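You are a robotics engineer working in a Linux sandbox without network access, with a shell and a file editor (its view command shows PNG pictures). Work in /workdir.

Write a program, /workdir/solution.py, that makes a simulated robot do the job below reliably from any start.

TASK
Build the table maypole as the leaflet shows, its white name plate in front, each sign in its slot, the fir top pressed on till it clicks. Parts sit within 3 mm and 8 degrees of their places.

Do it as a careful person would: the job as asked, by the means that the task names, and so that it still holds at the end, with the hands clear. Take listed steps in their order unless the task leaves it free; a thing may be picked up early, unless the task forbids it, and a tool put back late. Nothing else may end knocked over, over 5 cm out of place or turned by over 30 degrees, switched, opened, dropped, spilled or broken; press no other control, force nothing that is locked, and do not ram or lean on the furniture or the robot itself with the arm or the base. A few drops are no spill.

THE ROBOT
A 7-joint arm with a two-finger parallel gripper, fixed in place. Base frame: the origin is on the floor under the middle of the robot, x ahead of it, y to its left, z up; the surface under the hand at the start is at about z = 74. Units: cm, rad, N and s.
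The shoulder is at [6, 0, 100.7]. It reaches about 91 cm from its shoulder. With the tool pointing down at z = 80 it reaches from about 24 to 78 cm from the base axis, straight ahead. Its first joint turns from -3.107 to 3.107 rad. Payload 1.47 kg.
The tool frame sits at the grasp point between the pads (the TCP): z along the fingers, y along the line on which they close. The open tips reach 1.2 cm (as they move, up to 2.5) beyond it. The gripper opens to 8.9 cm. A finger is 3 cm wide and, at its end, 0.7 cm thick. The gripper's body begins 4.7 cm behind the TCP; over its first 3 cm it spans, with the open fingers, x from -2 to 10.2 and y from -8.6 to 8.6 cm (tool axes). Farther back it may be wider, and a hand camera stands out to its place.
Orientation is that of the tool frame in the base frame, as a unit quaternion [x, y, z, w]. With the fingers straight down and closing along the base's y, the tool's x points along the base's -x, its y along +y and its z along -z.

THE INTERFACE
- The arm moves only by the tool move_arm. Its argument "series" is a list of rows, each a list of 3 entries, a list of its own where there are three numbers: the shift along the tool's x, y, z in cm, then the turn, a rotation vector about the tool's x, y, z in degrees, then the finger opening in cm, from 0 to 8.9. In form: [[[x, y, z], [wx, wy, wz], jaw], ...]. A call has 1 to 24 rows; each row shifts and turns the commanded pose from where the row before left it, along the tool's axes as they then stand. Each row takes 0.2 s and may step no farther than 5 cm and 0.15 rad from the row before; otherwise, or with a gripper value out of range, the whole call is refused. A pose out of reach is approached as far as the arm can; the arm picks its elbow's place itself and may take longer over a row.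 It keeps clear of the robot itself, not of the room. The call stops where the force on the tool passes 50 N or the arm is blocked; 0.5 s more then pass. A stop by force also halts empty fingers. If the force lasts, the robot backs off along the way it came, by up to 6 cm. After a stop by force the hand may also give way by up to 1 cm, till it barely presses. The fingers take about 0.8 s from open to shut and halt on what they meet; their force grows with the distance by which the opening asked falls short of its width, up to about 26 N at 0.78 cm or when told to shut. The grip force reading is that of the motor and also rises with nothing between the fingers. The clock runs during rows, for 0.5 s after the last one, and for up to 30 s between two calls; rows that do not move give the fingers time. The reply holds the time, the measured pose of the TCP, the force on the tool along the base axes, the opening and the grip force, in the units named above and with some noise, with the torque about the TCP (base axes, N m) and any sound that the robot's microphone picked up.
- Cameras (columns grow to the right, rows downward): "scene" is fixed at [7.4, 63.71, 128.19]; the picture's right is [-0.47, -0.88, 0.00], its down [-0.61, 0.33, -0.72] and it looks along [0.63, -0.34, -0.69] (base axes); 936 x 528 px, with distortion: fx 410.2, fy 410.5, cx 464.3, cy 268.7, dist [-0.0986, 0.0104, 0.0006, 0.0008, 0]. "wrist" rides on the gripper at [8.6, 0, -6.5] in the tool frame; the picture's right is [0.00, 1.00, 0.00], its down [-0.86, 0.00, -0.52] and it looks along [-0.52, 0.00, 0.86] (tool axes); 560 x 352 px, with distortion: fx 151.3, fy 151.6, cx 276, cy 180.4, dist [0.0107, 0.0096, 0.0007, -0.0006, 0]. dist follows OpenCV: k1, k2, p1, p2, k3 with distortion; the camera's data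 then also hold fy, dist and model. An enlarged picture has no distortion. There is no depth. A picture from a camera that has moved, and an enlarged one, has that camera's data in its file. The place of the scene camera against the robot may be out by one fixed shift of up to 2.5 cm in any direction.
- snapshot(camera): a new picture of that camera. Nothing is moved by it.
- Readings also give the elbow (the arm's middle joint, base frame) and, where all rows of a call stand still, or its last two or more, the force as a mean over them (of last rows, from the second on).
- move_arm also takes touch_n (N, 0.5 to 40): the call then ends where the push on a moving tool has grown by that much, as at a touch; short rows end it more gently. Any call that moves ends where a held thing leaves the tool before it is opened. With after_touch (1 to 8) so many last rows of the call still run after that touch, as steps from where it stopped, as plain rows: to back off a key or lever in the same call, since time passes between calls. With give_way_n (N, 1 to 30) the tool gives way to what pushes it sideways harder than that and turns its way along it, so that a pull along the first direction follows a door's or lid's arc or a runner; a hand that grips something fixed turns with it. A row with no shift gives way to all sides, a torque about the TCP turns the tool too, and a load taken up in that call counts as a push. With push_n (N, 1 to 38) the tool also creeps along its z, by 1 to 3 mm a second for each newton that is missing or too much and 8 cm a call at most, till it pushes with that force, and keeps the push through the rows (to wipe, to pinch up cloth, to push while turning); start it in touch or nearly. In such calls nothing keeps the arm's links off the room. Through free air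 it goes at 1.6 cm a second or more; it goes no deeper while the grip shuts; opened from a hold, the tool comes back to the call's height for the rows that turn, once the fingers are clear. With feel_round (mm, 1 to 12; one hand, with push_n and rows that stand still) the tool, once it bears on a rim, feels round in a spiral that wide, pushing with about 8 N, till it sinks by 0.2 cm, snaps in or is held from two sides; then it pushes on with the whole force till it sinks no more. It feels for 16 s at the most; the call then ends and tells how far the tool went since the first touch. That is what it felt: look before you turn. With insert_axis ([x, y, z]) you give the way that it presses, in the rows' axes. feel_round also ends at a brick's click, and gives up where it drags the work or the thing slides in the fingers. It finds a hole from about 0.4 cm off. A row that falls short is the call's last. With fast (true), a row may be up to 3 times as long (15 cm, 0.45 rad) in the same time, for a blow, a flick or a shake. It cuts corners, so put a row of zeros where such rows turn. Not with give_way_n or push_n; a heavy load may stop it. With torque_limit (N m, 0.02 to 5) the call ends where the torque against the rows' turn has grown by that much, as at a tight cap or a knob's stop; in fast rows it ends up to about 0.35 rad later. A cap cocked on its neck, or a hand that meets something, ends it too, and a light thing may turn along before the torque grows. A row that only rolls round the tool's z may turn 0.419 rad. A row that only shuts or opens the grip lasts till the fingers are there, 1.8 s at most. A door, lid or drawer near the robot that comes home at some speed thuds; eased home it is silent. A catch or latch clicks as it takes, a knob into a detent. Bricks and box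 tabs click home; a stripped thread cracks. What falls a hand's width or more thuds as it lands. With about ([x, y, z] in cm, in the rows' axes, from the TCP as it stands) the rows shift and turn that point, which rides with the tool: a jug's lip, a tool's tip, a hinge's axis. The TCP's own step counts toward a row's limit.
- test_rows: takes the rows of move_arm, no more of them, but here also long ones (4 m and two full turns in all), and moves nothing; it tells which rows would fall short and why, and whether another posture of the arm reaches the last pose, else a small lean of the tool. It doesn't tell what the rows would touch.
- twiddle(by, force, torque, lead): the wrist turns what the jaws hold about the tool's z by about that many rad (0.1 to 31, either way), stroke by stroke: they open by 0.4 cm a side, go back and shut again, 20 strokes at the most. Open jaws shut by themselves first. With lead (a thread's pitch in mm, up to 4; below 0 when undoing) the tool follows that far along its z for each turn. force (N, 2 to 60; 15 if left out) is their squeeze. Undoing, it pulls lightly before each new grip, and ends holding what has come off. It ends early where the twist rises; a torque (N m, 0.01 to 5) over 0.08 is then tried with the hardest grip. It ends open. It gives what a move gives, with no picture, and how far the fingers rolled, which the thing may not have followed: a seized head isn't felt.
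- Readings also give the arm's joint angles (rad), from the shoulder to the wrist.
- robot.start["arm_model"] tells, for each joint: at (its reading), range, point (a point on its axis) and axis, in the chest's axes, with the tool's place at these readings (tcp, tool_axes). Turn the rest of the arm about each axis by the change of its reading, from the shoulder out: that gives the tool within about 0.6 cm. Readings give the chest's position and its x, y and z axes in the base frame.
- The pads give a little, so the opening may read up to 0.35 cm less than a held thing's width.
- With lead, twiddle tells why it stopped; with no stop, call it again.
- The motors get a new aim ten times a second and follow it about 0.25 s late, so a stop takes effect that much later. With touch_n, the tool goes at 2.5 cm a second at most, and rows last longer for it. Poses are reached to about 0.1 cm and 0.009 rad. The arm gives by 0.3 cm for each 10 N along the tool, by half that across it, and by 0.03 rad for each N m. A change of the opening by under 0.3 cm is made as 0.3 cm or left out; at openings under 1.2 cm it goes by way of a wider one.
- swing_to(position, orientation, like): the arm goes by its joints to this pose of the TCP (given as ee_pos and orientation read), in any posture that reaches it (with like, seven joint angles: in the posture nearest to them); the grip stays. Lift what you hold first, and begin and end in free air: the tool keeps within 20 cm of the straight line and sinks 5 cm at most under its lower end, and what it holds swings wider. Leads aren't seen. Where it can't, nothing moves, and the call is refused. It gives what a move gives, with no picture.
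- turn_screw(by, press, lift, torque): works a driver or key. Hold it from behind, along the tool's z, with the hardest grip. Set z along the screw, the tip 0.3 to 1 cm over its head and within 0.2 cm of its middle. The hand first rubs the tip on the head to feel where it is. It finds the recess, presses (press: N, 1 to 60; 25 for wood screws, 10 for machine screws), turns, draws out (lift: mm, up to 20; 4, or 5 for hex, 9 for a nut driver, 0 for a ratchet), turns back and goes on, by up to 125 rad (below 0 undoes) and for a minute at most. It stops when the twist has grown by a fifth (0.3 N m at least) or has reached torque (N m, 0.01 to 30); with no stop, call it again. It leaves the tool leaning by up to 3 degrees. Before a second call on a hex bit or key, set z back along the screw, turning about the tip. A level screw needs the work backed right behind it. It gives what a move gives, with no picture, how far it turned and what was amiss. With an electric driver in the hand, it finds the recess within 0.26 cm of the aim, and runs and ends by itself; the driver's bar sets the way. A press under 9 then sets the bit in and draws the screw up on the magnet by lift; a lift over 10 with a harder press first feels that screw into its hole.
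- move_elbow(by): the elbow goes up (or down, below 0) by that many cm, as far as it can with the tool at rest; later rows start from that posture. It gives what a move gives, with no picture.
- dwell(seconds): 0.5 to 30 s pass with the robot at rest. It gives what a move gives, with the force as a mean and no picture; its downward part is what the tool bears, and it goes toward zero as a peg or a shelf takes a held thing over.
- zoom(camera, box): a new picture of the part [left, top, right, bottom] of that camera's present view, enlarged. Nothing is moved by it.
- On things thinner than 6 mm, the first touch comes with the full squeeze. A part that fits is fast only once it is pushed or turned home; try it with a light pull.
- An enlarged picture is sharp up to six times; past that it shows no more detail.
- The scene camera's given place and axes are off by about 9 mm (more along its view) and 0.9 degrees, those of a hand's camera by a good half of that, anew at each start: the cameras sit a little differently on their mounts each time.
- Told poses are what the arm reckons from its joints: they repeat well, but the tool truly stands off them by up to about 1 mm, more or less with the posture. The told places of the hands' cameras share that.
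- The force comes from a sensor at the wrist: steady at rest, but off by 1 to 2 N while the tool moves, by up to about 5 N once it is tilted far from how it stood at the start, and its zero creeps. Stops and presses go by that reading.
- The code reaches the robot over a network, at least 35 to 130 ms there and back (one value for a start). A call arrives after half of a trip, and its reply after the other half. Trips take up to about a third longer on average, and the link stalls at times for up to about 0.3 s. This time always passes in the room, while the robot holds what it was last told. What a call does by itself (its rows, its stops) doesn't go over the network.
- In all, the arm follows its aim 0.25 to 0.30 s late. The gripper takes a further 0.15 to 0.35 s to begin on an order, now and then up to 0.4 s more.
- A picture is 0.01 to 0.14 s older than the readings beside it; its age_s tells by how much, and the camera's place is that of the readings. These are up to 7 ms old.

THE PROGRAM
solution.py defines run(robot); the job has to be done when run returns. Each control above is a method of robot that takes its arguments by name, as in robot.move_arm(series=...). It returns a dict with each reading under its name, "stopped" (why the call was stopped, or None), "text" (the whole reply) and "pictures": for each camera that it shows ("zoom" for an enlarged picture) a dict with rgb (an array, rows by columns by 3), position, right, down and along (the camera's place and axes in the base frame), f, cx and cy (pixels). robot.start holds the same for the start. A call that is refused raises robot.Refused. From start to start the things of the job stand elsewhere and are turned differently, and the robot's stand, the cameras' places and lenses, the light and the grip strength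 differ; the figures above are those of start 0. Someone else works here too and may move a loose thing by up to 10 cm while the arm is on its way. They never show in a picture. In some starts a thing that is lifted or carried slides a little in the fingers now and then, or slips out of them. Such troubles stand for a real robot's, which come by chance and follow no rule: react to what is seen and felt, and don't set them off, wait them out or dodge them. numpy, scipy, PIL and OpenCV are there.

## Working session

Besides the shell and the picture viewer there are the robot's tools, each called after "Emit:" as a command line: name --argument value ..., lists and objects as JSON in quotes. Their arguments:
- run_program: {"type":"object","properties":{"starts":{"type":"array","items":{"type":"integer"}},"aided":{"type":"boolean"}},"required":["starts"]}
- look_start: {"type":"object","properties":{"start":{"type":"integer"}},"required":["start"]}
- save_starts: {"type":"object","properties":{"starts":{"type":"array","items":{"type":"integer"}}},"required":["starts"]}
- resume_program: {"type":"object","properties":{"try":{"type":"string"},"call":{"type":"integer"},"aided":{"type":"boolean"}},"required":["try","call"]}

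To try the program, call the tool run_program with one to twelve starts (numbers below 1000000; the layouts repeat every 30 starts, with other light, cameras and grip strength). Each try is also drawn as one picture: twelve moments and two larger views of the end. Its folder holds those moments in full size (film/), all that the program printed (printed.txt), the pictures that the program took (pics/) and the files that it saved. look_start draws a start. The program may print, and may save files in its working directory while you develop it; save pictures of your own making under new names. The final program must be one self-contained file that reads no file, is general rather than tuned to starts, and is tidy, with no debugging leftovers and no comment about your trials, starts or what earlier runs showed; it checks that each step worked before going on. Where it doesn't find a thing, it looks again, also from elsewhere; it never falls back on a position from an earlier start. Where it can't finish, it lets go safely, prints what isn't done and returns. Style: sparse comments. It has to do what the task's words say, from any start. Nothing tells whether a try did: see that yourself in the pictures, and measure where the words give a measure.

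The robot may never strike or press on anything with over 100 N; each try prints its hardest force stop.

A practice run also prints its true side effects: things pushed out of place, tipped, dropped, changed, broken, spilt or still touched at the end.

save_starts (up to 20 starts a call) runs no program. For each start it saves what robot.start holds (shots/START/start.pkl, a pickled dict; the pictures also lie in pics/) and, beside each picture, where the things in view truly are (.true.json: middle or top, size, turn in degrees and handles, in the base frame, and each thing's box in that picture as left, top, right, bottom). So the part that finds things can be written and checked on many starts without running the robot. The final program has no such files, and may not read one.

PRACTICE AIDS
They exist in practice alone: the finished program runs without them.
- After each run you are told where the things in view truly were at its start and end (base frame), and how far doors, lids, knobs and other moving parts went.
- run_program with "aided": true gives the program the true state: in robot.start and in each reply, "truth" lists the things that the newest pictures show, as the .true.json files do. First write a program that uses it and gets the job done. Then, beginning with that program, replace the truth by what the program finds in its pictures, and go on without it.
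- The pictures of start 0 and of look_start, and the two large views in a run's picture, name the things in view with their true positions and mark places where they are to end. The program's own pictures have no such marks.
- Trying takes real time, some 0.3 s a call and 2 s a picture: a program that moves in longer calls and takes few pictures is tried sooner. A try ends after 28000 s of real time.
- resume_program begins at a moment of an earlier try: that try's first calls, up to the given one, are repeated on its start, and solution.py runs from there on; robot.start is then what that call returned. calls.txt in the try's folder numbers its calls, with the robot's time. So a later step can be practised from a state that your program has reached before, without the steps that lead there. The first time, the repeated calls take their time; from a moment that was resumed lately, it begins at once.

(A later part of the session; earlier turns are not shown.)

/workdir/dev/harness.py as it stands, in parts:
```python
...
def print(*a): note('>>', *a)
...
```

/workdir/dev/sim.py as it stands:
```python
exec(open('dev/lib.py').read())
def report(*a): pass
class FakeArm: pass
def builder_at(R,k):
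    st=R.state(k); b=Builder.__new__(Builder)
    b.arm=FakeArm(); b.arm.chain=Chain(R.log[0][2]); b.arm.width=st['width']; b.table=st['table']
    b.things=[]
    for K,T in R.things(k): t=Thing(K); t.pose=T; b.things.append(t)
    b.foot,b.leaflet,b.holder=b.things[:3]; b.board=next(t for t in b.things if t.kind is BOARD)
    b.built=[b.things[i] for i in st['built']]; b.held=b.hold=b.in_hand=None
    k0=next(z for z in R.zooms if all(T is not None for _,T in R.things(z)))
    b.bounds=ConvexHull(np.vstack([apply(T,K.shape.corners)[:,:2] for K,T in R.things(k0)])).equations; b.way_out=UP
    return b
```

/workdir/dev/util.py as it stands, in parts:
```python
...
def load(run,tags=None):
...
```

```bash
cd /workdir && cat src/g_job.py src/h_hand.py
```

```text
# ---------------------------------------------------------------- keeping track of the things

Sweep = namedtuple('Sweep', 'views centre reach')


class Bench:
    """Knows where the things are, and looks for them with the arm."""

    def __init__(self, robot):
        self.arm = Arm(robot)
        self.eyes = Eyes(robot, self.arm)
        self.table, self.bounds = TABLE, None
        kinds = [FOOT, LEAFLET, HOLDER, *SIGNS, BOARD, TIP, SECTION, SECTION, LONG_ARM, SHORT_ARM, LARGE_WREATH,
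                 SMALL_WREATH, FIR_TOP]
        self.things = [Thing(kind) for kind in kinds]
        self.foot, self.leaflet, self.holder = self.things[:3]
        self.board = self.things[kinds.index(BOARD)]
        self.built = [self.foot]
        self.held = self.hold = self.in_hand = None
        self.way_out = UP

    def known(self, *but):
        return [(t.shape, t.pose) for t in self.things if t.pose is not None and t is not self.held and t not in but]

    def loose(self):
        return [thing for thing in self.things[2:] if thing not in self.built and thing is not self.held]

    def room(self, *but, also=()):
        load = apply(self.in_hand, self.held.shape.cloud) if self.held else np.zeros((1, 3))
        return Room(self.arm.chain, self.table, self.known(*but) + list(also), self.bounds, self.arm.width, load)

    def below(self, point):
        return np.r_[point[:2], self.table]

    def go(self, H):
        self.arm.travel(H, self.room())

    def go_first(self, poses):
        """Goes to the first of the poses that the arm can get to; tells whether there was one."""
        room = self.room()
        for H in poses:
            q = self.arm.chain.solve(H)
            if q is not None and room.gap(q) > 1.5:
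                try:
                    self.arm.travel(H, room)
                    return True
                except NoWay:
                    pass
        return False

    def sweep(self, spots, height, reach):
        """Views of the table round each spot: from as nearly above as the arm gets, and from the next spot."""
        views = []
        for spot, last in zip(spots, np.roll(spots, 1, axis=0)):
            side = self.arm.chain.bearing(spot)
            if self.go_first(hand_pose(spot, side, slant) @ shift(z=-height - extra) @ turn(y=0.3) @ pose(-CAMERA)
                             for extra in (0, 8) for slant in (0, 0.15, -0.15, 0.3, -0.3, 0.45, -0.45, 0.6, 0.75)):
                views += [self.shoot(point, 20) for point in (spot, last) if self.eyes.covers(point)]
        return Sweep(views, np.mean(spots, axis=0), reach)

    def overview(self, bearing):
        views = []
        for radius, height, tilt in ((38, 46, 0.5), (50, 42, 0.35)):
            p = self.arm.chain.shoulder * (1, 1, 0) + apply(turn(z=bearing), (radius, 0, self.table + height))
            H = hand_pose(p, bearing, tilt)
            self.arm.swing(H, self.arm.chain.solve(H))
            views.append(self.eyes.shoot(p, 100))
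        return views

    def find_foot(self):
        """Finds the foot and the leaflet from high up."""
        arm = self.arm
        arm.line(shift(z=max(0.0, self.table + 38 - arm.hand[2, 3])) @ arm.hand)
        first = arm.chain.bearing(arm.hand[:3, 3])
        for bearing in np.clip(first + np.array([0, 0.8, -0.8, 1.6, -1.6]), -1.8, 1.8):
            views = self.overview(bearing)
            found = sightings(FOOT, views, (), colour_spots(FOOT, GREEN, views, (), self.below(arm.hand[:3, 3]), 70)[:6])
            note('foot', np.array([a for a, _ in found]))  #DEV
            if found and found[0][0] > 0.55:
                foot = found[0][1]
                views += self.overview(arm.chain.bearing(foot[:3, 3]))
                foot = sightings(FOOT, views[2:], (), [self.below(foot[:3, 3])])[0][1]
                score, leaflet = find_leaflet(views, foot)
                note('leaflet', score)  #DEV
                if score > 0.45:
                    self.foot.pose, self.leaflet.pose = foot, leaflet
                    return views[2:]
        raise Trouble('the foot and the leaflet are not to be seen')

    def calibrate(self, overviews):
        """Measures the camera's mount and the foot; tells whether all views of the foot agree."""
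        target = apply(self.foot.pose, (0, 0, 2.4))
        side, views = self.arm.chain.bearing(target), []
        for roll, tilt, back in ((0, 0.1, 24), (0, 0.45, 12), (0, -0.3, 12), (1.4, -0.4, 12), (1.7, 0.1, 12),
                                 (-1.4, -0.4, 12), (-1.7, 0.1, 12)):
            if self.go_first(hand_pose(target, side + roll, share * tilt) @ shift(-5, 0, -back - extra)
                             for share, extra in ((1, 0), (0.6, 3), (0.3, 8), (0, 14))):
                views.append(self.eyes.shoot(target, 8.5))
        self.foot.pose = self.eyes.calibrate(overviews + views, FOOT.levelled(self.foot.pose))
        note('views', np.array([agreement(FOOT.shape, self.foot.pose, [view]) for view in overviews + views]))  #DEV
        if any(agreement(FOOT.shape, self.foot.pose, [view]) < 0.55 for view in overviews + views):
            self.eyes.mount = self.eyes.told
            return False
        self.table = self.foot.pose[2, 3]
        self.leaflet.pose = fit_resting(LEAFLET, self.leaflet.pose, overviews, (), rise=0.5, reaches=(1.5, 1, 0.5))
        return True

    def survey(self, offset=0.0):
        """Views of the whole work area."""
        spots = [(-14, 16), (-40, 16), (-40, -5), (-14, -5), (14, -5), (40, -5), (40, 16), (14, 16)]
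        return self.sweep(apply(self.foot.pose, [(x + offset, y - offset / 2, 0) for x, y in spots]), 42, 62)

    def look_round(self, point, height=36):
        """Views of the table round the point."""
        T = pose(self.below(point)) @ turn(z=self.arm.chain.bearing(point))
        return self.sweep(apply(T, [(5, 10, 0), (-9, 0, 0), (5, -10, 0)]), height, 24)

    def spots(self, thing, sweep, known):
        """Places within reach that show the thing's telling colour or, if it has strayed, one of its others."""
        kind, chosen = thing.kind, []
        others = {solid.colour for solid in kind.shape.solids if thing.hint is not None} - {kind.colour, STRIPED}
        for colour, most in [(kind.colour, 8)] + [(colour, 2) for colour in others]:
            chosen += [spot for spot in colour_spots(kind, colour, sweep.views, known, sweep.centre, sweep.reach)
                       if 27 < self.arm.chain.range(spot) < 100 - kind.shape.radius
                       and all(np.linalg.norm(spot - other) > 3 for other in chosen)][:most]
        return chosen

    def candidates(self, thing, sweep, known, guesses=()):
        """The places in which the sweep seems to show the thing, with their scores, the likeliest first."""
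        kind, found, distinct = thing.kind, [], []
        rack, places = (self.holder, HOLDER_SLOTS) if kind in SIGNS else (self.board, BOARD_PEGS * (kind is TIP))
        if rack.pose is not None:
            found = sightings(kind, sweep.views, known, (), [rack.pose @ place for place in places])
            found = [(score + 0.35 * (kind in SIGNS and not thing.handled), T) for score, T in found]
        if not found or found[0][0] < 0.6 or thing.hint is not None:
            spots = self.spots(thing, sweep, known)
            found += sightings(kind, sweep.views, known, spots, guesses)
            if thing.hint is not None and kind.holds and max([0] + [score for score, _ in found]) < 0.62:
                nearest = sorted(spots, key=lambda spot: np.linalg.norm(spot - thing.hint))[:4]
                poses = [T for spot in nearest for T in leanings(kind, sweep.views, known, spot)]
                found += [(score - 0.05, T) for score, T in sightings(kind, sweep.views, known, (), poses, 0.1)]
        if kind is HOLDER:
            signs = [other.shape for other in self.things if other.kind in SIGNS and not other.handled]
            found = [(score * stocked(T, signs, sweep.views), T) for score, T in found]
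        elif self.bounds is not None:
            found = [(score - 0.15 * ramp(beyond(self.bounds, T[:3, 3]), 2, 12), T) for score, T in found]
        for score, T in sorted(found, key=lambda item: -item[0]):
            if score > 0.4 and all(apart(T, other)[0] > 1.5 for _, other in distinct):
                distinct.append((score, self.facing(T, HALF) if kind is HOLDER else T))
        note('  candidates', kind.name, *['%.2f %s' % (a, np.round(apply(T, kind.shape.middle), 1)) for a, T in distinct[:3]])  #DEV
        return distinct

    def review(self, sweep, things):
        """Looks in the sweep for those of the things that are missing, or may not be where they were."""
        former = {}
        for thing in things:
            if thing.pose is not None and np.linalg.norm(thing.middle - sweep.centre) < sweep.reach:
                found = sightings(thing.kind, sweep.views, self.known(thing), (), [thing.pose])
                former[thing] = found[0][0] if found else 0.0, thing.pose
        for thing, (score, _) in former.items():
            if score < (0.75 if thing is self.holder else 0.5):
                thing.pose = None
        for thing in things:
            if thing.pose is None:
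                found = self.candidates(thing, sweep, self.known())
                if thing in former:
                    found.append((max(former[thing][0] + 0.1, 0.55), former[thing][1]))
                thing.pose = max(found, key=lambda item: item[0], default=(0, None))[1]

    def take_stock(self):
        if not any(self.calibrate(self.find_foot()) for _ in range(3)):
            raise Trouble('the views of the foot do not agree')
        for offset in (0, 8):
            missing = [thing for thing in self.things if thing.pose is None]
            if missing:
                self.review(self.survey(offset), missing)
        self.bounds = ConvexHull(np.vstack([apply(T, shape.corners)[:, :2] for shape, T in self.known()])).equations

    def bears(self, thing, shape, T):
        """Whether the thing lies right under the shape at T."""
        points = apply(T, shape.cloud)
        under = points[points[:, 2] < points[:, 2].min() + 0.3] - 0.4 * UP
        return thing.pose is not None and thing.shape.solids[0].distance(apply(inv(thing.pose), under)).min() < 0

    def ground(self, thing, T):
        """The height of what the thing would rest on at T."""
        if thing.kind in SIGNS and lean(T) < 0.35:
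            return self.table + HOLDER_SLOTS[0][2, 3]
        return max([self.table] + [self.table + other.shape.solids[0].high[0, 2] for other in self.loose()
                                   if other.kind in SLABS and other is not thing and self.bears(other, thing.shape, T)])

    def keyed(self, kind, T):
        """The pose squared up with the board, if it is that of the tip on the board's square peg."""
        for peg in BOARD_PEGS * (kind is TIP and self.board.pose is not None):
            distance, angle = apart(self.board.pose @ peg, T)
            if distance < 0.8 and angle < QUARTER / 2:
                return T @ turn(z=wrap(heading((self.board.pose @ peg)[:3, 0]) - heading(T[:3, 0])))
        return T

    def inspect(self, thing):
        """Measures a thing from two sides; tells whether it is there."""
        kind, others, views = thing.kind, self.known(thing), []
        for _ in range(2):
            beside = views[0].camera[:3, 3] if views else None
            poses = viewpoints(self.room(), self.arm.aim, kind, thing.pose, others, beside)
            if self.go_first(itertools.islice(poses, 8)):
                views.append(self.shoot(thing.middle, thing.shape.radius + 2))
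        if not views:
            return False
        score, T = fit_closely(kind, thing.pose, views, others)
        if score < 0.45 or likeness(kind, T, views[-1:], others) < 0.25:
            report('NOT THERE', thing, score)  #DEV
            return False
        thing.pose, level = T, fit_resting(kind, kind.levelled(T), views, others, 0.001, 0.3, FINE)
        slight = apart(level, T)[1] < 0.06 or np.abs(apply(level - T, kind.shape.corners)[:, 2]).max() < 0.25
        if likeness(kind, level, views, others) > score - (0.12 if slight else 0.04):
            ray = sum(unit(view.camera[:3, 3] - thing.middle) for view in views)
            drop = self.ground(thing, level) - kind.shape.bottom(level)
            thing.pose = self.keyed(kind, pose(drop * ray / ray[2]) @ level if abs(drop) < 0.6 else level)
        report('inspect', thing, score, '%.2f' % likeness(kind, level, views, others), 'free', delta(pose(thing.middle), thing.pose, T))  #DEV
        return True

    def locate(self, thing, guesses=()):
        """Makes sure of a loose thing's place, and looks ever farther afield if it is not there."""
        if thing.pose is not None:
            if self.inspect(thing):
                return
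            thing.lose()
        for offset in [None] * (thing.hint is not None) + [-4, 6]:
            sweep = self.look_round(thing.hint) if offset is None else self.survey(offset)
            self.review(sweep, [other for other in self.loose() if other is not thing])
            for _, T in self.candidates(thing, sweep, self.known(), guesses)[:3]:
                thing.pose = T
                if self.inspect(thing):
                    return
                thing.pose = None
        raise Lost('the %s is nowhere to be seen' % thing.kind.name)

    def locate_maypole(self):
        """Follows the foot, with all that stands on it, if it has been moved."""
        def carry(before):
            for thing in self.built[1:]:
                thing.pose = self.foot.pose @ inv(before) @ thing.pose
        before = self.foot.pose
        found = self.candidates(self.foot, self.look_round(self.foot.middle, 52), self.known(*self.built), [before])
        if found and apart(found[0][1], before)[0] > 0.3:
            self.foot.pose = found[0][1]
            carry(before)
            self.inspect(self.foot)
            carry(found[0][1])

    def facing(self, T, period):
        """The like pose that is turned as the foot is."""
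        return T @ turn(z=period * np.round((heading(self.foot.pose[:3, 0]) - heading(T[:3, 0])) / period))

    def skew(self, T):
        """How far a part at T has to be turned to line up with the foot."""
        return wrap(heading(self.foot.pose[:3, 0]) - heading(T[:3, 0]), QUARTER)

    def shoot(self, point, radius):
        """A view of something other than the held part."""
        view = self.eyes.shoot(point, radius)
        view.load = (self.held.shape, self.in_hand) if self.held else None
        return view


# ---------------------------------------------------------------- handling the parts

class Handler(Bench):
    """Takes parts up and puts them down."""

    def check_hold(self):
        if abs(self.arm.width - self.hold.width) > 0.4:
            raise Trouble('the %s is not in the fingers as it should be' % self.held.kind.name)

    def back_off(self):
        """Goes out the way it came in, till the hand and its load are clear of everything."""
        arm, room, way = self.arm, self.room(), self.way_out
        self.way_out = UP
        for _ in range(3):
            length, q = 0.0, arm.posture()
            while q is not None and length < (18 if way[2] > 0.95 else 9) and room.gap(q) < 2.8:
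                q = arm.chain.solve(pose((length + 1) * way) @ arm.aim, q, strict=False)
                length += q is not None
            if length == 0 or arm.line(pose(length * way) @ arm.aim, step=0.5, touch_n=15):
                return

    def grasp(self, part, grip):
        """Closes the fingers on the part, with a look from above it and another just before."""
        arm, kind, shape = self.arm, part.kind, part.shape
        arm.set_jaw(grip.opening)
        self.go(pose(grip.out) @ part.pose @ grip.tool)
        self.way_out = unit(grip.out)
        others, views, before = self.known(part), [], part.pose
        for least in (0.4, 0.25):
            views.append(self.shoot(part.middle, min(shape.radius, 6) + 1))
            T = refine(shape, part.pose, views, [0.1, 0.1, 0.005, 0.001, 0.001, 0.02 * (kind not in POLES)], others,
                       FINE[1:], before)
            report('take', part, agreement(shape, T, views[-1:], others), delta(pose(part.middle), part.pose, T))  #DEV
            if agreement(shape, T, views[-1:], others) < least and surface(shape, T, views[-1], others)[2] > 0.3:
                raise Trouble('the %s is no longer where it was' % kind.name)
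            part.pose = T
            arm.settle(T @ grip.tool, 1.5 * UP)
            if apart(arm.hand, T @ grip.tool)[0] > 0.4:
                raise Trouble('the fingers met something at the %s' % kind.name)
        arm.set_jaw(0)
        if abs(arm.width - grip.hold.width) > 0.4:
            arm.set_jaw(grip.opening)
            raise Trouble('the fingers missed the %s' % kind.name)
        self.held, self.hold, self.in_hand = part, grip.hold, inv(arm.hand) @ part.pose
        self.in_hand[1, 3] -= apply(self.in_hand, grip.hold.point)[1]
        part.handled = True

    def take(self, part, grip):
        self.grasp(part, grip)
        self.back_off()
        self.check_hold()

    def look_in_hand(self):
        """Measures how the part sits in the fingers; tells whether it has slid."""
        self.check_hold()
        kind, shape = self.held.kind, self.held.shape
        view = self.eyes.shoot(apply(self.arm.hand @ self.in_hand, shape.middle), min(shape.radius, 7) + 1)
        T = view.hand @ self.in_hand
        pads = view.hand @ pose(apply(self.in_hand, self.hold.point))
        frame = inv(T) @ pads @ turn(y=np.arctan2(-pads[2, 0], -pads[2, 2]))
        spin = 0.01 * (kind.folds == 2)

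        def fit(P, bonus, spread=(0.02, 0.05, 0.06, 0.002, 0.005, spin), reaches=FINE[2:]):
            P = refine(shape, P, [view], spread, reaches=reaches, frame=P @ frame)
            return agreement(shape, P, [view]) + bonus, P
        downwards = np.outer(np.arange(-0.8, 1.6, 0.05), (T @ frame)[:3, 2])
        fits = [fit(T, 0), fit(search(shape, [T], downwards, [view], 0.1)[0][1], -0.04)]
        if self.hold.width > 0.8:  # a sign that is held by its faces shows only its edge
            axis = np.arange(-1.5, 1.6, 0.15)
            poses = [pads @ turn(y=a) @ inv(pads) @ T for a in np.arange(-0.7, 0.71, 0.07)]
            rough = search(shape, poses, grid(axis, [0], axis) @ pads[:3, :3].T, [view], 0.15)
            fits += [fit(P, -0.09, (0.3, 0.05, 0.3, 0.005, 0.1, 3 * spin), FINE) for _, P in fits + rough[:3]]
        score, best = max(fits, key=lambda item: item[0] - 0.15 * apart(T, item[1])[1])
        self.in_hand = inv(view.hand) @ best
        self.held.pose = best  #DEV
        distance, angle = apart(T @ frame, best @ frame)
        report('in hand', self.held, score, 'SLID' * int(distance > 0.2 or angle > 0.05), np.array([a for a, _ in fits[:3]]), delta(pads, T, best))  #DEV
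        if score < 0.3:
            raise BadGrip('the %s is not to be made out in the fingers' % kind.name)
        return distance > 0.2 or angle > 0.05

    def let_go(self, opening, back=0.0):
        arm, part = self.arm, self.held
        part.pose = arm.hand @ self.in_hand
        arm.set_jaw(max(opening, arm.width + 0.35))
        self.held = None
        if back:
            arm.line(arm.aim @ shift(z=-back), step=0.3, touch_n=8)
        self.back_off()

    def lay(self, T, height=4.0):
        """Puts the held part down at T."""
        arm, part = self.arm, self.held
        tips_over = apart(part.kind.levelled(T), T)[1] > 0.1
        self.go(shift(z=height) @ T @ inv(self.in_hand))
        arm.line(shift(z=-height - 0.6) @ arm.aim, step=0.2, touch_n=3)
        arm.line(shift(z=0.1) @ arm.aim)
        self.let_go(arm.width + 0.6, back=1.6)
        if tips_over:
            part.lose()

    def slide(self, part):
        """Pushes or drags a part that the fingers cannot get round into the open."""
        arm, drag = self.arm, part.kind in SIGNS and abs(part.pose[2, 1]) > 0.9
        for H, move, out in slides(self.room(part), part.shape, part.pose, self.known(part), drag):
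            arm.set_jaw(0)
            if self.go_first([pose(out) @ H]):
                break
        else:
            raise Trouble('the hand cannot get at the %s' % part.kind.name)
        note('  DRAG' if drag else '  SHOVE', H[:3, 3], move, H[:3, 2], out)  #DEV
        self.way_out, part.handled = unit(out), True
        if arm.line(shift(z=0.4 * drag) @ H, step=0.5, touch_n=4):
            strokes = int(np.linalg.norm(move) / 1.5) if drag else 1
            for _ in range(strokes):
                if drag and arm.line(shift(z=-1.1) @ arm.aim, step=0.1, touch_n=2.5):
                    break
                arm.line(pose(move / strokes - 0.15 * drag * UP) @ arm.aim, step=0.3, touch_n=4 + 4 * drag)
                arm.line(pose(0.4 * UP if drag else -0.6 * unit(move)) @ arm.aim)
            part.pose = pose((arm.hand - H)[:3, 3]) @ part.pose
        note('  slid', (arm.hand - H)[:3, 3])  #DEV
        self.back_off()
        part.lose()

    def free_spots(self, part):
        """Free places on the table between the things, off the maypole's site and within easy reach."""
        room, site = self.room(part), apply(self.foot.pose, grid(np.arange(-13, 14), (-4, 0, 4), [0]))
        spots = apply(self.foot.pose, grid(np.arange(-44, 45, 2), np.arange(-20, 31, 2), [0]))
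        space = cKDTree(np.vstack([room.cloud, site])[:, :2]).query(spots[:, :2])[0] - part.shape.radius
        inside = beyond(self.bounds, spots) < -3
        cost = np.abs(self.arm.chain.range(spots) - 50) / 4 - np.minimum(space, 9)
        chosen = []
        for k in np.argsort(cost):
            if inside[k] and space[k] > 1 and all(np.linalg.norm(spots[k] - spot) > 8 for spot in chosen):
                chosen.append(spots[k])
        return chosen[:5]

    def move_over(self, part, suits=lambda T: True):
        """Lays the part down anew in a free place: in a pose that suits, or else in one that leads to such a pose."""
        room, kind, spots = self.room(part), part.kind, self.free_spots(part)

        def moves(T, places, test):
            usable = sorted(itertools.islice(picks(room, kind, T, final=False), 120), key=lambda grip: grip.cost)
            for P in layings(kind, T, places):
                grip = next((grip for grip in usable if can_lay(room, kind, P, grip.tool, grip.hold.width)), None)
                if grip and test(pose(self.below(apply(P, kind.shape.middle))) @ kind.grounded(kind.levelled(P))):
                    yield grip, P
        detours = moves(part.pose, spots[:1], lambda T: any(moves(T, spots[:1], suits)))
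        for grip, T in itertools.chain(moves(part.pose, spots, suits), detours):
            note('  RELAY', T[:3, 3], lean(T), grip.hold.width, grip.out)  #DEV
            self.take(part, grip)
            self.look_in_hand()
            return self.lay(T)
        self.slide(part)

    def set_aside(self):
        """Puts the held part down in a free place: as it would lie best, or else as it hangs in the fingers."""
        part, room, spots = self.held, self.room(), self.free_spots(self.held)
        self.hold = self.hold._replace(width=self.arm.width)
        proper = (T for T in layings(part.kind, self.arm.hand @ self.in_hand, spots)
                  if can_lay(room, part.kind, T, inv(self.in_hand), self.hold.width))
        plain = (pose(spot) @ part.kind.grounded(hand_pose(0, self.arm.chain.bearing(spot)) @ self.in_hand)
                 for spot in spots)
        for T in itertools.chain(itertools.islice(proper, 5), plain):
            if self.go_first([shift(z=7) @ T @ inv(self.in_hand)]):
                note('  ASIDE', T[:3, 3], lean(T))  #DEV
                return self.lay(T, 7.0)
        raise Trouble('there is no place to put the %s down' % part.kind.name)

    def recover(self, keep):
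        """Gets the hand clear after a mishap; it keeps that part if it still has it well."""
        arm = self.arm
        if self.held:
            arm.follow([arm.aim] * 4)
            if arm.width < 0.2:
                self.held.pose = arm.hand @ self.in_hand
                self.held.lose()
                self.held = None
        self.back_off()
        if self.held and (self.held is not keep or abs(arm.width - self.hold.width) > 0.4):
            self.set_aside()
```

```bash
cd /workdir && cat src/i_build.py; cat dev/harness.py dev/x_slip.py dev/insp.py
```

```text
# ---------------------------------------------------------------- building

def tries(side, twisty):
    """Small changes of pose with which a part is offered to its seat; the place is least sure towards side."""
    shifts = np.vstack([circle(0.1, 0, 4)[[0, 2, 1, 3]], circle(0.22, 0, 8), circle(0.36, 0, 2)])
    turns = [turn(z=0.22 * k) for k in (1, -1, 2, -2, 3, -3)] * twisty
    return [pose()] * 2 + turns + [pose(p) for p in apply(turn(z=side), shifts)]


def tab_shows(before, after, in_hand):
    """Whether the end of the held sign's tab is still to be seen in the second view as it was in the first."""
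    corners = apply(before.hand @ in_hand, box(1.45, 0.6, -0.1, 0.45, ANY).corners)
    region = cv2.fillConvexPoly(np.zeros(before.image.shape[:2]), cv2.convexHull(np.int32(before.project(corners))), 1)
    tab = region * (before.colours[WOOD] > 0.5)
    same = np.abs(np.log((after.image + 0.05) / (before.image + 0.05))).max(2) < 0.3
    note('  tab', round(tab.sum() / region.sum(), 2), round(np.sum(tab * same) / (tab.sum() + 1), 2))  #DEV
    return np.sum(tab * same) > 0.62 * tab.sum() + 0.01 * region.sum()


class Builder(Handler):
    def mate(self, step):
        return self.holder if step.on is None else self.built[step.on]

    def goal(self, step):
        """Where the step's part belongs, on the maypole as it stands."""
        mate = self.mate(step)
        base = mate.kind.levelled(mate.pose)
        if step.on:
            base[2, 3] = self.goal(STEPS[step.on - 1])[2, 3]
        if step.kind in SIGNS:
            return self.facing(base, HALF) @ step.seat
        T = self.facing(base @ step.seat, QUARTER)
        play = HALF if mate.kind is TIP else 0.04
        return T @ turn(z=np.clip(self.skew(T), -play, play))

    def seats(self, part, step):
        """The step, and for a sign the holder's free slots, in which it can be stood for a new grip."""
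        if part.kind not in SIGNS or self.holder.pose is None:
            return [step]
        slots, others = [step._replace(on=None, seat=slot) for slot in HOLDER_SLOTS], self.room(part, self.holder).tree
        return [step] + [slot for slot in slots if others.query(apply(self.goal(slot), part.shape.cloud))[0].min() > 0.8]

    def seated(self, part, step):
        off = inv(self.goal(step)) @ part.pose
        proud = 0.6 if step.kind in (*POLES, FIR_TOP) else 0.45 if part in self.built else 0.3
        return np.hypot(*off[:2, 3]) < 0.5 and -0.8 < off[2, 3] < proud and lean(off) < 0.12

    def finished(self, part):
        """Whether a part on its seat has clicked or is lined up, whichever it needs."""
        if part.kind is FIR_TOP:
            return self.arm.clicked
        limit = 0.2 / part.shape.radius if part.kind in SLABS else 0.1
        return part.kind in (*SIGNS, TIP) or abs(self.skew(part.pose)) < limit

    def unload(self, part):
        """Takes off another part that lies on this one; tells whether there was any."""
        for other in self.loose() * (part.kind in SLABS):
            if other is not part and other.kind.holds and other.pose is not None:
                if self.bears(part, other.shape, other.pose):
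                    self.locate(other)
                    self.move_over(other)
                    return True
        return False

    def fetch(self, part, step):
        """Takes the part so that it can go on its seat, or else makes that possible."""
        if self.unload(part):
            return
        room, seats = self.room(part), self.seats(part, step)

        def grip_from(T, choices=1):
            return next(filter(None, (direct_grip(room, room, seat, T, self.goal(seat), choices) for seat in seats)), None)
        grip = grip_from(part.pose, 16)
        if grip:
            note('  grip', round(grip.cost, 2), grip.hold.width, grip.opening, 'tilt', round(np.degrees(np.arctan2(grip.tool[2, 0], -grip.tool[2, 2]))), 'yaw', round(np.degrees(azimuth(grip.tool)), 1), grip.out)  #DEV
            self.take(part, grip)
        else:
            self.move_over(part, grip_from)

    def shift_mate(self, mate, T):
        """Notes a new pose for a part of the maypole; a cross arm takes its signs along."""
        for sign in self.signs_on(mate):
            sign.pose = T @ inv(mate.pose) @ sign.pose
        mate.pose = T

    def signs_on(self, mate):
        return [part for part, step in zip(self.built[1:], STEPS) if step.kind in SIGNS and self.mate(step) is mate
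                and part.pose is not None and self.seated(part, step)]

    def sight_seat(self, step, spin):
        """Measures, from both sides of the way down, the part that the held one goes on."""
        mate, views = self.mate(step), []
        others, mouth = self.known(mate), apply(self.goal(step), step.depth * UP)
        H = shift(z=step.depth + 4) @ self.goal(step) @ spin @ inv(self.in_hand)

        def merit(P):
            sight = Sight(self.eyes.lens, P, self.eyes.mount, self.arm.width, (self.held.shape, self.in_hand))
            points, _, _, _, weight, _ = outline(mate.shape, mate.pose, sight, others)
            near = np.exp(-np.sum((apply(mate.pose, points) - mouth) ** 2, axis=1) / 9)
            return np.log(weight @ near + 0.01) - 0.06 * apart(H, P)[0]
        for side in (1, -1):
            poses = [shift(z=up) @ H @ shift(x, side * y, -back)
                     for up, x, y, back in itertools.product((0, -5), (0, -4, -8), (3.5, 7), (0, 4, 9))]
            if self.go_first(sorted(poses, key=merit, reverse=True)):
                views.append(self.shoot(mouth - UP, 6.5))
        spread = [0.15, 0.15, 0.01, 0.001, 0.003, 0.03 * (mate.kind not in POLES)]
        T = refine(mate.shape, mate.pose, views, spread, others, (0.45,) + FINE)
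        note('  mate', delta(self.foot.pose, mate.pose, T), round(agreement(mate.shape, T, views, others), 2), *[np.round((inv(H) @ v.hand)[:3, 3]) for v in views])  #DEV
        if agreement(mate.shape, T, views, others) > 0.45:
            self.shift_mate(mate, T)
        elif not self.measure(mate):
            self.set_aside()
            if mate is self.holder:
                self.locate(mate)
            else:
                self.locate_maypole()
            raise Trouble('the %s was not where it had been' % mate.kind.name)

    def measure(self, part):
        """Inspects a part of the maypole."""
        before, there = part.pose, self.inspect(part)
        after, part.pose = part.pose, before
        self.shift_mate(part, after)
        return there

    def insert(self, steps):
        """Lowers the held part, by touch, onto the first of the seats that its grip allows, and lets go."""
        arm, kind = self.arm, self.held.kind
        self.look_in_hand()
        for step in steps:
            seat = seating(self.room(), step, self.goal(step), inv(self.in_hand), self.hold.width)
            if seat:
                break
        else:
            raise BadGrip('the %s cannot be set in this grip' % kind.name)
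        _, spin, opening = seat
        note('  TO HOLDER', step.seat[:3, 3]) if step.on is None else 0  #DEV
        self.sight_seat(step, spin)
        goal = self.goal(step) @ spin
        self.go(shift(z=step.depth + 3) @ goal @ inv(self.in_hand))
        arm.clicked = False
        for k, change in enumerate(tries(azimuth(inv(self.in_hand)), self.hold.round and kind in POLES)):
            if k % 2 == 0 and self.look_in_hand():
                raise Trouble('the %s slid in the fingers' % kind.name)
            if self.offer(step, goal @ change):
                return self.finish(step, goal, opening)
        raise BadGrip('the %s does not find its seat' % kind.name)

    def offer(self, step, goal):
        """Tries once to lower the held part to the goal; if it will not go, lifts it off again."""
        arm, slack = self.arm, min(0.275 * step.depth, 0.45)

        def height():
            self.check_hold()
            return (inv(goal) @ arm.hand @ self.in_hand)[2, 3]

        def look_at_tab():
            return self.mate(step).kind in ARMS and self.eyes.shoot((arm.hand @ self.in_hand)[:3, 3], 2.5)
        arm.settle(shift(z=step.depth + slack) @ goal @ inv(self.in_hand), self.in_hand[:3, 3])
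        before, above = look_at_tab(), arm.aim
        star = itertools.cycle(circle(0.13, 0, 7)[[0, 2, 4, 6, 1, 3, 5]])
        arm.follow([pose(next(star) - z * UP) @ above for z in np.arange(0.15, 2.15 * slack, 0.022)], touch_n=2.5)
        felt = height() - step.depth  #DEV
        arm.line(pose(np.r_[above[:2, 3], arm.aim[2, 3]], above[:3, :3]))
        arm.line(shift(z=-3.3 * slack) @ above, step=0.1, touch_n=2.5)
        note('  peck', (inv(goal) @ arm.hand @ self.in_hand)[:3, 3] - step.depth * UP, round(felt, 2), arm.force)  #DEV
        missed = before and tab_shows(before, look_at_tab(), self.in_hand)  # a cross arm tips too easily to be felt
        rest = 0.25 * (step.kind is FIR_TOP)
        if height() < step.depth - 1.5 * slack and not missed:
            for force in (2.5, 3) if step.kind in SIGNS else (4, 6, 9):
                if height() > rest + 0.4 * slack:
                    arm.line(shift(z=0.25 - slack - height()) @ arm.aim, step=0.25, touch_n=force)
                    note('  down', (inv(goal) @ arm.hand @ self.in_hand)[:3, 3], arm.force)  #DEV
            if height() < rest + slack:
                return True
        arm.line(shift(z=step.depth + slack + 0.1 - height()) @ arm.aim, step=0.3)
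        return False

    def finish(self, step, T, opening):
        """Turns the held part about the pole till the pose T lines up, and lets go."""
        part, mate, angle = self.held, self.mate(step), self.skew(T)
        if abs(angle) > 0.01 and part.kind is not FIR_TOP and mate is not self.holder:
            twist = mate.pose @ turn(z=angle) @ inv(mate.pose)
            note('  twist', round(np.degrees(angle), 1))  #DEV
            self.arm.line(twist @ self.arm.aim, step=0.15, touch_n=6)
            turned = mate if part.kind in SIGNS else part
            self.shift_mate(turned, twist @ turned.pose)
        self.let_go(opening)

    def press(self, part):
        """Presses the part down with the tips of the shut fingers, ever harder, till it clicks."""
        arm, tips = self.arm, tip_reach(0) * UP
        top = apply(part.pose, part.shape.top(pose()) * UP)
        arm.set_jaw(0)
        if not self.go_first(hand_pose(top + 3 * UP, side, tilt) @ pose(-tips) for tilt in (0, 0.15, 0.3)
                             for side in (azimuth(arm.aim), arm.chain.bearing(top))):
            raise NoWay('the hand cannot get over the %s' % part.kind.name)
        arm.settle(shift(z=-2.4) @ arm.aim, tips)
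        arm.line(shift(z=-1.6) @ arm.aim, step=0.12, touch_n=2.5)
        start = arm.hand
        note('  touch top', apply(arm.hand, tips) - top)  #DEV
        for _ in range(24):
            moved = arm.follow([shift(z=-0.2) @ arm.aim] * 3, slack=6)
            note('  press', arm.hand[:3, 3] - start[:3, 3], arm.force, arm.width, arm.reply.get('heard'))  #DEV
            if arm.clicked or not moved or arm.force[2] > 43 or start[2, 3] - arm.hand[2, 3] > 1.2:
                break
        arm.follow([blend(arm.aim, arm.hand, t) for t in (0.2, 0.4, 0.6, 0.8, 1)])
        self.back_off()

    def touch_up(self, part, step):
        """Presses a part on its seat home, or takes hold of it to line it up; tells if there was no more to do."""
        if self.finished(part) or part.touch_ups == 3:
            return True
        part.touch_ups += 1
        if part.kind is FIR_TOP:
            self.press(part)
            return False
        grip = min(itertools.islice(picks(self.room(part), part.kind, part.pose, final=False), 8),
                   key=lambda g: g.cost, default=None)
        note('  TOUCH UP', grip and np.array(grip.hold.point))  #DEV
        if grip:
            self.grasp(part, grip)
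            self.finish(step, part.pose, grip.opening)
        return not grip

    def persist(self, task, part, *arguments):
        """Repeats a task on the part, getting over mishaps, till it tells that it is done."""
        trouble = None
        for _ in range(28):
            try:
                if trouble:
                    self.recover(None if isinstance(trouble, (BadGrip, NoWay)) else part)
                    trouble = None
                if task(part, *arguments):
                    return
            except Lost:
                raise
            except Trouble as mishap:
                print('Trying again:', mishap)
                trouble = mishap
        raise Trouble('all tries with the %s have failed' % part.kind.name)

    def put_on(self, part, step):
        """Takes the part a stage nearer to its seat; tells whether it is seen to be there."""
        if self.held:
            self.insert(self.seats(part, step))
        self.locate(part, [shift(z=z) @ self.goal(step) for z in np.arange(0, step.depth + 0.4, 0.7)])
        off = inv(self.goal(step)) @ part.pose; note('  off seat', off[:3, 3], round(np.degrees(lean(off)), 1), 'skew', round(np.degrees(self.skew(part.pose)), 1)) if np.hypot(*off[:2, 3]) < 3 else 0  #DEV
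        if not self.seated(part, step):
            self.fetch(part, step)
            return False
        return self.touch_up(part, step)

    def line_up(self, part, step):
        return not self.measure(part) or self.touch_up(part, step)

    def prospect(self, part, T, k):
        """The cost of taking the part from T to its seat once the first k steps are done."""
        poses = [self.foot.pose]
        for step in STEPS:
            poses.append(poses[step.on] @ step.seat)
        maypole = [(step.kind.shape, P) for step, P in zip(STEPS[:k], poses[1:])]
        widened = [(shape, pose(p) @ P) for shape, P in maypole for p in circle(1, 0, 5)]
        grip = direct_grip(self.room(part, also=widened), self.room(part, also=maypole), STEPS[k], T, poses[k + 1], 1)
        return grip.cost if grip else np.inf

    def bring_out(self, part, k):
        """Moves the part into the open if it would be hard to get at for step k; tells whether it lies well."""
        if self.held:
            self.set_aside()
        self.locate(part)
        if self.prospect(part, part.pose, k) < np.inf:
            return True
        if not self.unload(part):
            self.move_over(part, lambda T: self.prospect(part, T, k) < np.inf)
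        return False

    def lay_out(self):
        """Gives the part for each step, and sees to it that the maypole will cut none of them off."""
        parts = [next(thing for thing in self.things if thing.kind is step.kind) for step in STEPS]
        lower, upper = [k for k, step in enumerate(STEPS) if step.kind is SECTION]

        def urgency(section):
            if section.pose is None:
                return False, 0
            return self.bears(parts[lower + 1], section.shape, section.pose), self.prospect(section, section.pose, upper)
        parts[upper], parts[lower] = sorted((thing for thing in self.things if thing.kind is SECTION), key=urgency)
        for k, part in enumerate(parts[2:], 2):
            if part.pose is not None and self.prospect(part, part.pose, k) == np.inf:
                note('STEP OUT', part.kind.name)  #DEV
                self.persist(self.bring_out, part, k)
        return parts

    def mend(self):
        """Looks over the cross arms and the signs that are on, and puts them right."""
        for part, step in zip(self.built[1:], STEPS):
            if part.kind in (*SLABS, *SIGNS):
                note('STEP MEND', part.kind.name)  #DEV
                part.touch_ups, part.missing = 0, False
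                try:
                    self.persist(self.put_on if part.kind in SIGNS else self.line_up, part, step)
                except Lost as lost:
                    print('Going on, though %s.' % lost)
                    part.pose, part.missing = self.goal(step), True

    def build(self):
        self.take_stock()
        for part, step in zip(self.lay_out(), STEPS):
            if step.kind in (SHORT_ARM, LARGE_WREATH):  # these will be in the way of what is under them
                self.mend()
            note('STEP', step.kind.name)  #DEV
            self.persist(self.put_on, part, step)
            self.built.append(part)
        self.mend()

    def undone(self):
        """The names of the parts that are not known to be on as they should."""
        names = [step.kind.name for part, step in zip(self.built[1:], STEPS) if part.pose is None or part.missing
                 or part is self.held or not (self.seated(part, step) and self.finished(part))]
        return names + [step.kind.name for step in STEPS[len(self.built) - 1:]]

    def withdraw(self):
        """Empties the hand and takes it well away from the maypole."""
        self.recover(None)
        side, base = self.arm.chain.bearing(self.arm.hand[:3, 3]), self.arm.chain.shoulder * (1, 1, 0)
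        places = apply(turn(z=side), grid((34, 42, 50), [0], self.table + np.array([46, 52, 40])))
        if not self.go_first(hand_pose(base + p, side, 0.3) for p in places):
            raise NoWay('no clear way for the arm')


def run(robot):
    builder = Builder(robot)
    TAP.builder = builder  #DEV
    try:
        builder.build()
    except Trouble as trouble:
        print('Stopped: %s.' % trouble)
    undone = builder.undone()
    print('Not in place: %s.' % ', '.join(undone) if undone else 'The maypole is built.')
    try:
        builder.withdraw()
    except Trouble as trouble:
        print('The hand is not clear: %s.' % trouble)


# ---- dev harness
import pickle, time, traceback, builtins
np.set_printoptions(precision=2, suppress=True, linewidth=200)
NOTES = []
class Tap:
    builder = None
    def __init__(s, robot):
        s.r = robot; s.Refused = robot.Refused; s.start = robot.start; s.log = [('start', {}, s.strip(robot.start), None)]; s.truth = []; s.t = 0; s.places = {}
    def strip(s, o):
        return dict(o, pictures={c: {k: v for k, v in p.items() if k != 'rgb'} for c, p in (o.get('pictures') or {}).items()})
    def state(s):
        b = s.builder
        return b and dict(things=[(t.kind.name, t.pose) for t in b.things], held=b.held and b.things.index(b.held), in_hand=b.in_hand, hold=b.hold and tuple(b.hold), mount=b.eyes.mount, told=b.eyes.told, tc=b.eyes.table_colour, table=b.table, width=b.arm.width, built=[b.things.index(t) for t in b.built])
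    def __getattr__(s, name):
        def call(**kw):
            o = getattr(s.r, name)(**kw); s.log.append((name, kw, s.strip(o), s.state() if name == 'zoom' else None)); s.t = o.get('t', s.t)
            if o.get('truth') and name == 'zoom': s.truth = o['truth']
            if o.get('heard') or o.get('stopped') and 'as much as was asked' not in o['stopped']: note('!!', name, o.get('stopped'), o.get('heard'), o.get('ee_pos'), o.get('grip_width'))
            return o
        return call
def note(*a): NOTES.append(' '.join(['[%d %.0fs]' % (len(TAP.log) - 1, TAP.t)] + [str(x) for x in a]))
def print(*a): note('>>', *a)
def delta(frame, A, B):
    D = inv(frame) @ B @ inv(A) @ frame
    return '(%.2f %.2f %.2f|%.1f %.1f %.1f)' % (*D[:3, 3], *np.degrees(rotvec(D[:3, :3])))
def report(tag, thing, score, *more):
    text = ''
    if thing.pose is not None:
        text = '%s lean %.0f yaw %.1f' % (thing.middle, np.degrees(lean(thing.pose)), np.degrees(heading(thing.pose[:3, 0])))
        L = [t for t in TAP.truth if thing.kind.name in t['name']]
        if L and tag != 'find':
            t = min(L, key=lambda t: np.linalg.norm(thing.middle - t['centre'])); text += ' err %s yaw %s tilt %s' % (thing.middle - t['centre'], t['yaw'], t['tilt'])
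    note(' ', tag, thing.kind.name, '%.2f' % score, text, *more)
_run = run
def run(robot):
    global TAP
    TAP = Tap(robot); t0 = time.process_time()
    try: _run(TAP)
    except Exception: print('CRASH', traceback.format_exc())
    note('cpu', round(time.process_time() - t0))
    pickle.dump(TAP.log, open('log.pkl', 'wb')); open('notes.txt', 'w').write('\n'.join(NOTES) + '\n')
# drops the held part at a random row of the program's own travel
_follow = Arm.follow; _travel = Arm.travel; _grasp = Builder.grasp
S = dict(rng=None, left=None, travel=False, count={})
def grasp(self, part, grip):
    _grasp(self, part, grip)
    if S['rng'] is None: S['rng'] = np.random.default_rng(int(abs(self.eyes.mount[0, 3]) * 1e5) % 9973)
    n = S['count'].get(part, 0); S['count'][part] = n + 1
    S['left'] = S['rng'].integers(3, 45) if n == 0 and part not in self.built and S['rng'].random() < CHANCE(part.kind) else None
def travel(self, T, room):
    S['travel'] = True
    try: _travel(self, T, room)
    finally: S['travel'] = False
def follow(self, poses, slack=1.5, **o):
    b = TAP.builder
    if S['travel'] and b.held and S['left'] is not None:
        for k in range(max(S['left'], 1), len(poses) + 1):
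            if beyond(b.bounds, poses[k - 1][:3, 3]) < -7:
                S['left'] = None; S['travel'] = False
                _follow(self, poses[:k], slack, **o); w = self.width
                self.set_jaw(w + 2.5); self.follow([self.aim] * 5); self.set_jaw(0)
                note('INJECT drop', b.held.kind.name, np.round(apply(inv(b.foot.pose) @ self.hand @ b.in_hand, b.held.shape.middle)), [(np.round(apply(inv(b.foot.pose), t['centre']), 1), t['tilt']) for t in self.reply['truth'] if b.held.kind.name in t['name']])
                return False
        S['left'] -= len(poses)
    return _follow(self, poses, slack, **o)
Arm.follow = follow; Arm.travel = travel; Builder.grasp = grasp
_persist = Builder.persist
def persist(self, task, part, *a):
    if getattr(part, 'given_up', 0): return
    try: _persist(self, task, part, *a)
    except Trouble as t:
        if part.kind not in SIGNS: raise
        print('Stopped with sign', t); part.given_up = 1; self.recover(None)
Builder.persist = persist
CHANCE = lambda kind: 0.55
import os; os.environ['OMP_NUM_THREADS']=os.environ['OPENBLAS_NUM_THREADS']='1'
exec(open('dev/sim.py').read())
def note(*a): pass
cv2.setNumThreads(1)
KINDS={x.name:x for x in list(globals().values()) if isinstance(x,Kind)}
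def case(f):
    D=pickle.load(open(f,'rb')); st=D['state']; V=[]
    for p,png in D['pics']:
        pic=dict(p,rgb=cv2.imdecode(np.frombuffer(png,np.uint8),1)[:,:,::-1].copy())
        V.append(View(pic,told(pic)@inv(st['told']),st['mount'],st['tc'],st['width']))
    b=Builder.__new__(Builder); b.table=st['table']; b.things=[]
    for n,T in st['things']: t=Thing(KINDS[n]); t.pose=T; b.things.append(t)
    b.foot,b.leaflet,b.holder=b.things[:3]; b.board=next(t for t in b.things if t.kind is BOARD)
    b.built=[b.things[i] for i in st['built']]; b.held=b.hold=b.in_hand=None
    return b,b.things[D['i']],V,D['truth']
```

```bash
cd /workdir && cat dev/sim.py dev/ed.py dev/build.py dev/keep_poles.py dev/ev.sh dev/sum.py; ls dev/insp | sed 's/_.*//' | sort | uniq -c; ls runs | tail -8; du -sh runs dev
```

```text
exec(open('dev/lib.py').read())
def report(*a): pass
class FakeArm: pass
def builder_at(R,k):
    st=R.state(k); b=Builder.__new__(Builder)
    b.arm=FakeArm(); b.arm.chain=Chain(R.log[0][2]); b.arm.width=st['width']; b.table=st['table']
    b.things=[]
    for K,T in R.things(k): t=Thing(K); t.pose=T; b.things.append(t)
    b.foot,b.leaflet,b.holder=b.things[:3]; b.board=next(t for t in b.things if t.kind is BOARD)
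    b.built=[b.things[i] for i in st['built']]; b.held=b.hold=b.in_hand=None
    k0=next(z for z in R.zooms if all(T is not None for _,T in R.things(z)))
    b.bounds=ConvexHull(np.vstack([apply(T,K.shape.corners)[:,:2] for K,T in R.things(k0)])).equations; b.way_out=UP
    return b
import glob as _gl
def _find(a):
    fs=[f for f in sorted(_gl.glob('/workdir/src/*.py')) if a in open(f).read()]
    assert fs,('not found',a)
    return fs
def sub(a,b,n=1):
    fs=_find(a); assert n==0 or (len(fs)==1 and open(fs[0]).read().count(a)==1),('many',a)
    for f in fs: s=open(f).read(); open(f,'w').write(s.replace(a,b))
def between(a,b,new):
    fs=_find(a); assert len(fs)==1,('many',a); f=fs[0]
    s=open(f).read(); assert s.count(a)==1,('many',a); i=s.index(a); j=s.index(b,i+1) if b else len(s); open(f,'w').write(s[:i]+new+s[j:])
import glob,sys
s=''.join(open(f).read() for f in sorted(glob.glob('src/*.py')))
if 'final' in sys.argv: s=''.join(l for l in s.splitlines(True) if not l.rstrip().endswith('#DEV'))
else: s+=open('dev/harness.py').read()+''.join(open(f).read() for f in sys.argv[1:])
open('solution.py','w').write(s); compile(s,'solution.py','exec'); print(len(s.splitlines()),'lines')
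# collects two-view inspections with truth into dev/insp
exec(open('dev/lib.py').read())
import os,re
os.makedirs('dev/insp',exist_ok=True)
for d in sorted(g for n in sys.argv[1:] for g in glob.glob('runs/%s_start*'%n)):
    try: R=Run(d[5:])
    except Exception: continue
    if len(R.files)<len(R.zooms): continue
    for l in R.notes:
        m=re.match(r'\[(\d+) \d+s\]\s+inspect (.*?) (\d\.\d\d) \[(.*?)\]',l)
        if not m: continue
        k=int(m[1]); name=m[2]; mid=np.array(m[4].split(),float); zs=R.last(k,2)
        th=R.things(k); I=[j for j,(K,T) in enumerate(th) if K.name==name and T is not None]
        i=min(I,key=lambda j:np.linalg.norm(apply(th[j][1],th[j][0].shape.middle)-mid))
        tr=[t for z in zs for t in R.truth(z,name)]
        if not tr: continue
        t=min(tr,key=lambda t:np.linalg.norm(mid-t['centre']))
        pics=[(dict(R.log[z][2]['pictures']['zoom']),open(R.files[z],'rb').read()) for z in zs]
        pickle.dump(dict(i=i,state=R.state(k),truth=t,pics=pics),open('dev/insp/%s_%s_%d.pkl'%(name.replace(' ','-'),d[5:],k),'wb'))
print(len(glob.glob('dev/insp/*')))
#!/bin/bash
# ev.sh RUNNO : the events of each start
for d in runs/$1_start*; do echo == $d; grep -E "INJECT|>>|SHOVE|DRAG|RELAY|ASIDE|TO HOLDER|left the tool${2:+|$2}" $d/notes.txt | grep -v -E "again: (dropped|the arm was stopped)" | sed -E 's/ +/ /g; s/ [0-9]+s\]/]/; s/\[ /[/g; s/ \]/]/g; s/([^0-9])0\.([0-9])/\1.\2/g; s/(\.[0-9][0-9])[0-9]+/\1/g; s/INJECT drop from \[[^]]*\]/DROP/; s/>> Trying again:/>>/; s/array//g; s/move_arm stopped.*measured one/SLIP/' | cut -c1-130 | awk '{k=$0; sub(/^\[[^]]*\] /,"",k); if (k==p) {n++} else {if (n) print "   (x" n+1 ")"; n=0; print}; p=k}'; done
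# usage: sum.py RUNNO  -> compact summary
import sys,glob,re
for d in sorted(glob.glob(f'runs/{sys.argv[1]}_start*'),key=lambda d:int(d.split('start')[1])):
    try: L=open(d+'/notes.txt').read().splitlines()
    except Exception: print(d,'no notes'); continue
    print('==',d,L[-1], 'pecks',sum(' peck ' in l for l in L)); step='';n=0
    for l in L:
        if 'STEP' in l: step=l.split('STEP')[1]
        if re.search('>>|!!|SLID|RELAY|SHOVE|STEP OUT|ASIDE|TOUCH UP|INJECT',l) and 'None snap' not in l:
            n+=1
            if n<=int(sys.argv[2] if len(sys.argv)>2 else 8) or 'Stopped' in l or 'built' in l or 'Not in' in l: print('  ',step[:14].ljust(14),re.sub(r'\s+',' ',l).replace('; the commanded pose is now the measured one','')[:210])
    114 black-flower-sign
     92 blue-stein-sign
     68 fir-top
     98 green-fir-sign
     55 large-wreath
    110 long-cross-arm
    114 pole-section
     62 pole-tip
     94 red-bell-sign
     98 short-cross-arm
     56 small-wreath
    107 white-heart-sign
    102 yellow-skep-sign
030_start66
030_start78
031_start35
031_start37
031_start38
031_start39
031_start42
031_start43
2.1G	runs
682M	dev
```

```bash
cd /workdir && cat dev/lib.py; python3 - <<'E'
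import pickle,glob
f=sorted(glob.glob('dev/insp/pole-section*'))[5]
D=pickle.load(open(f,'rb')); print(f,D.keys()); print(D['truth'])
E
```

```text
import glob as _g
for _f in sorted(_g.glob('src/*.py')): exec(compile(open(_f).read(),_f,'exec'))
exec(open('dev/util.py').read())
def note(*a): print(*a)
dev/insp/pole-section_026_start22_528.pkl dict_keys(['i', 'state', 'truth', 'pics'])
{'name': 'striped pole section', 'centre': [38.2, 32.7, 78.2], 'size': [2.2, 2.2, 8.5], 'yaw': 0.0, 'tilt': 0, 'foot_top_z': [74.0, 82.5]}
```

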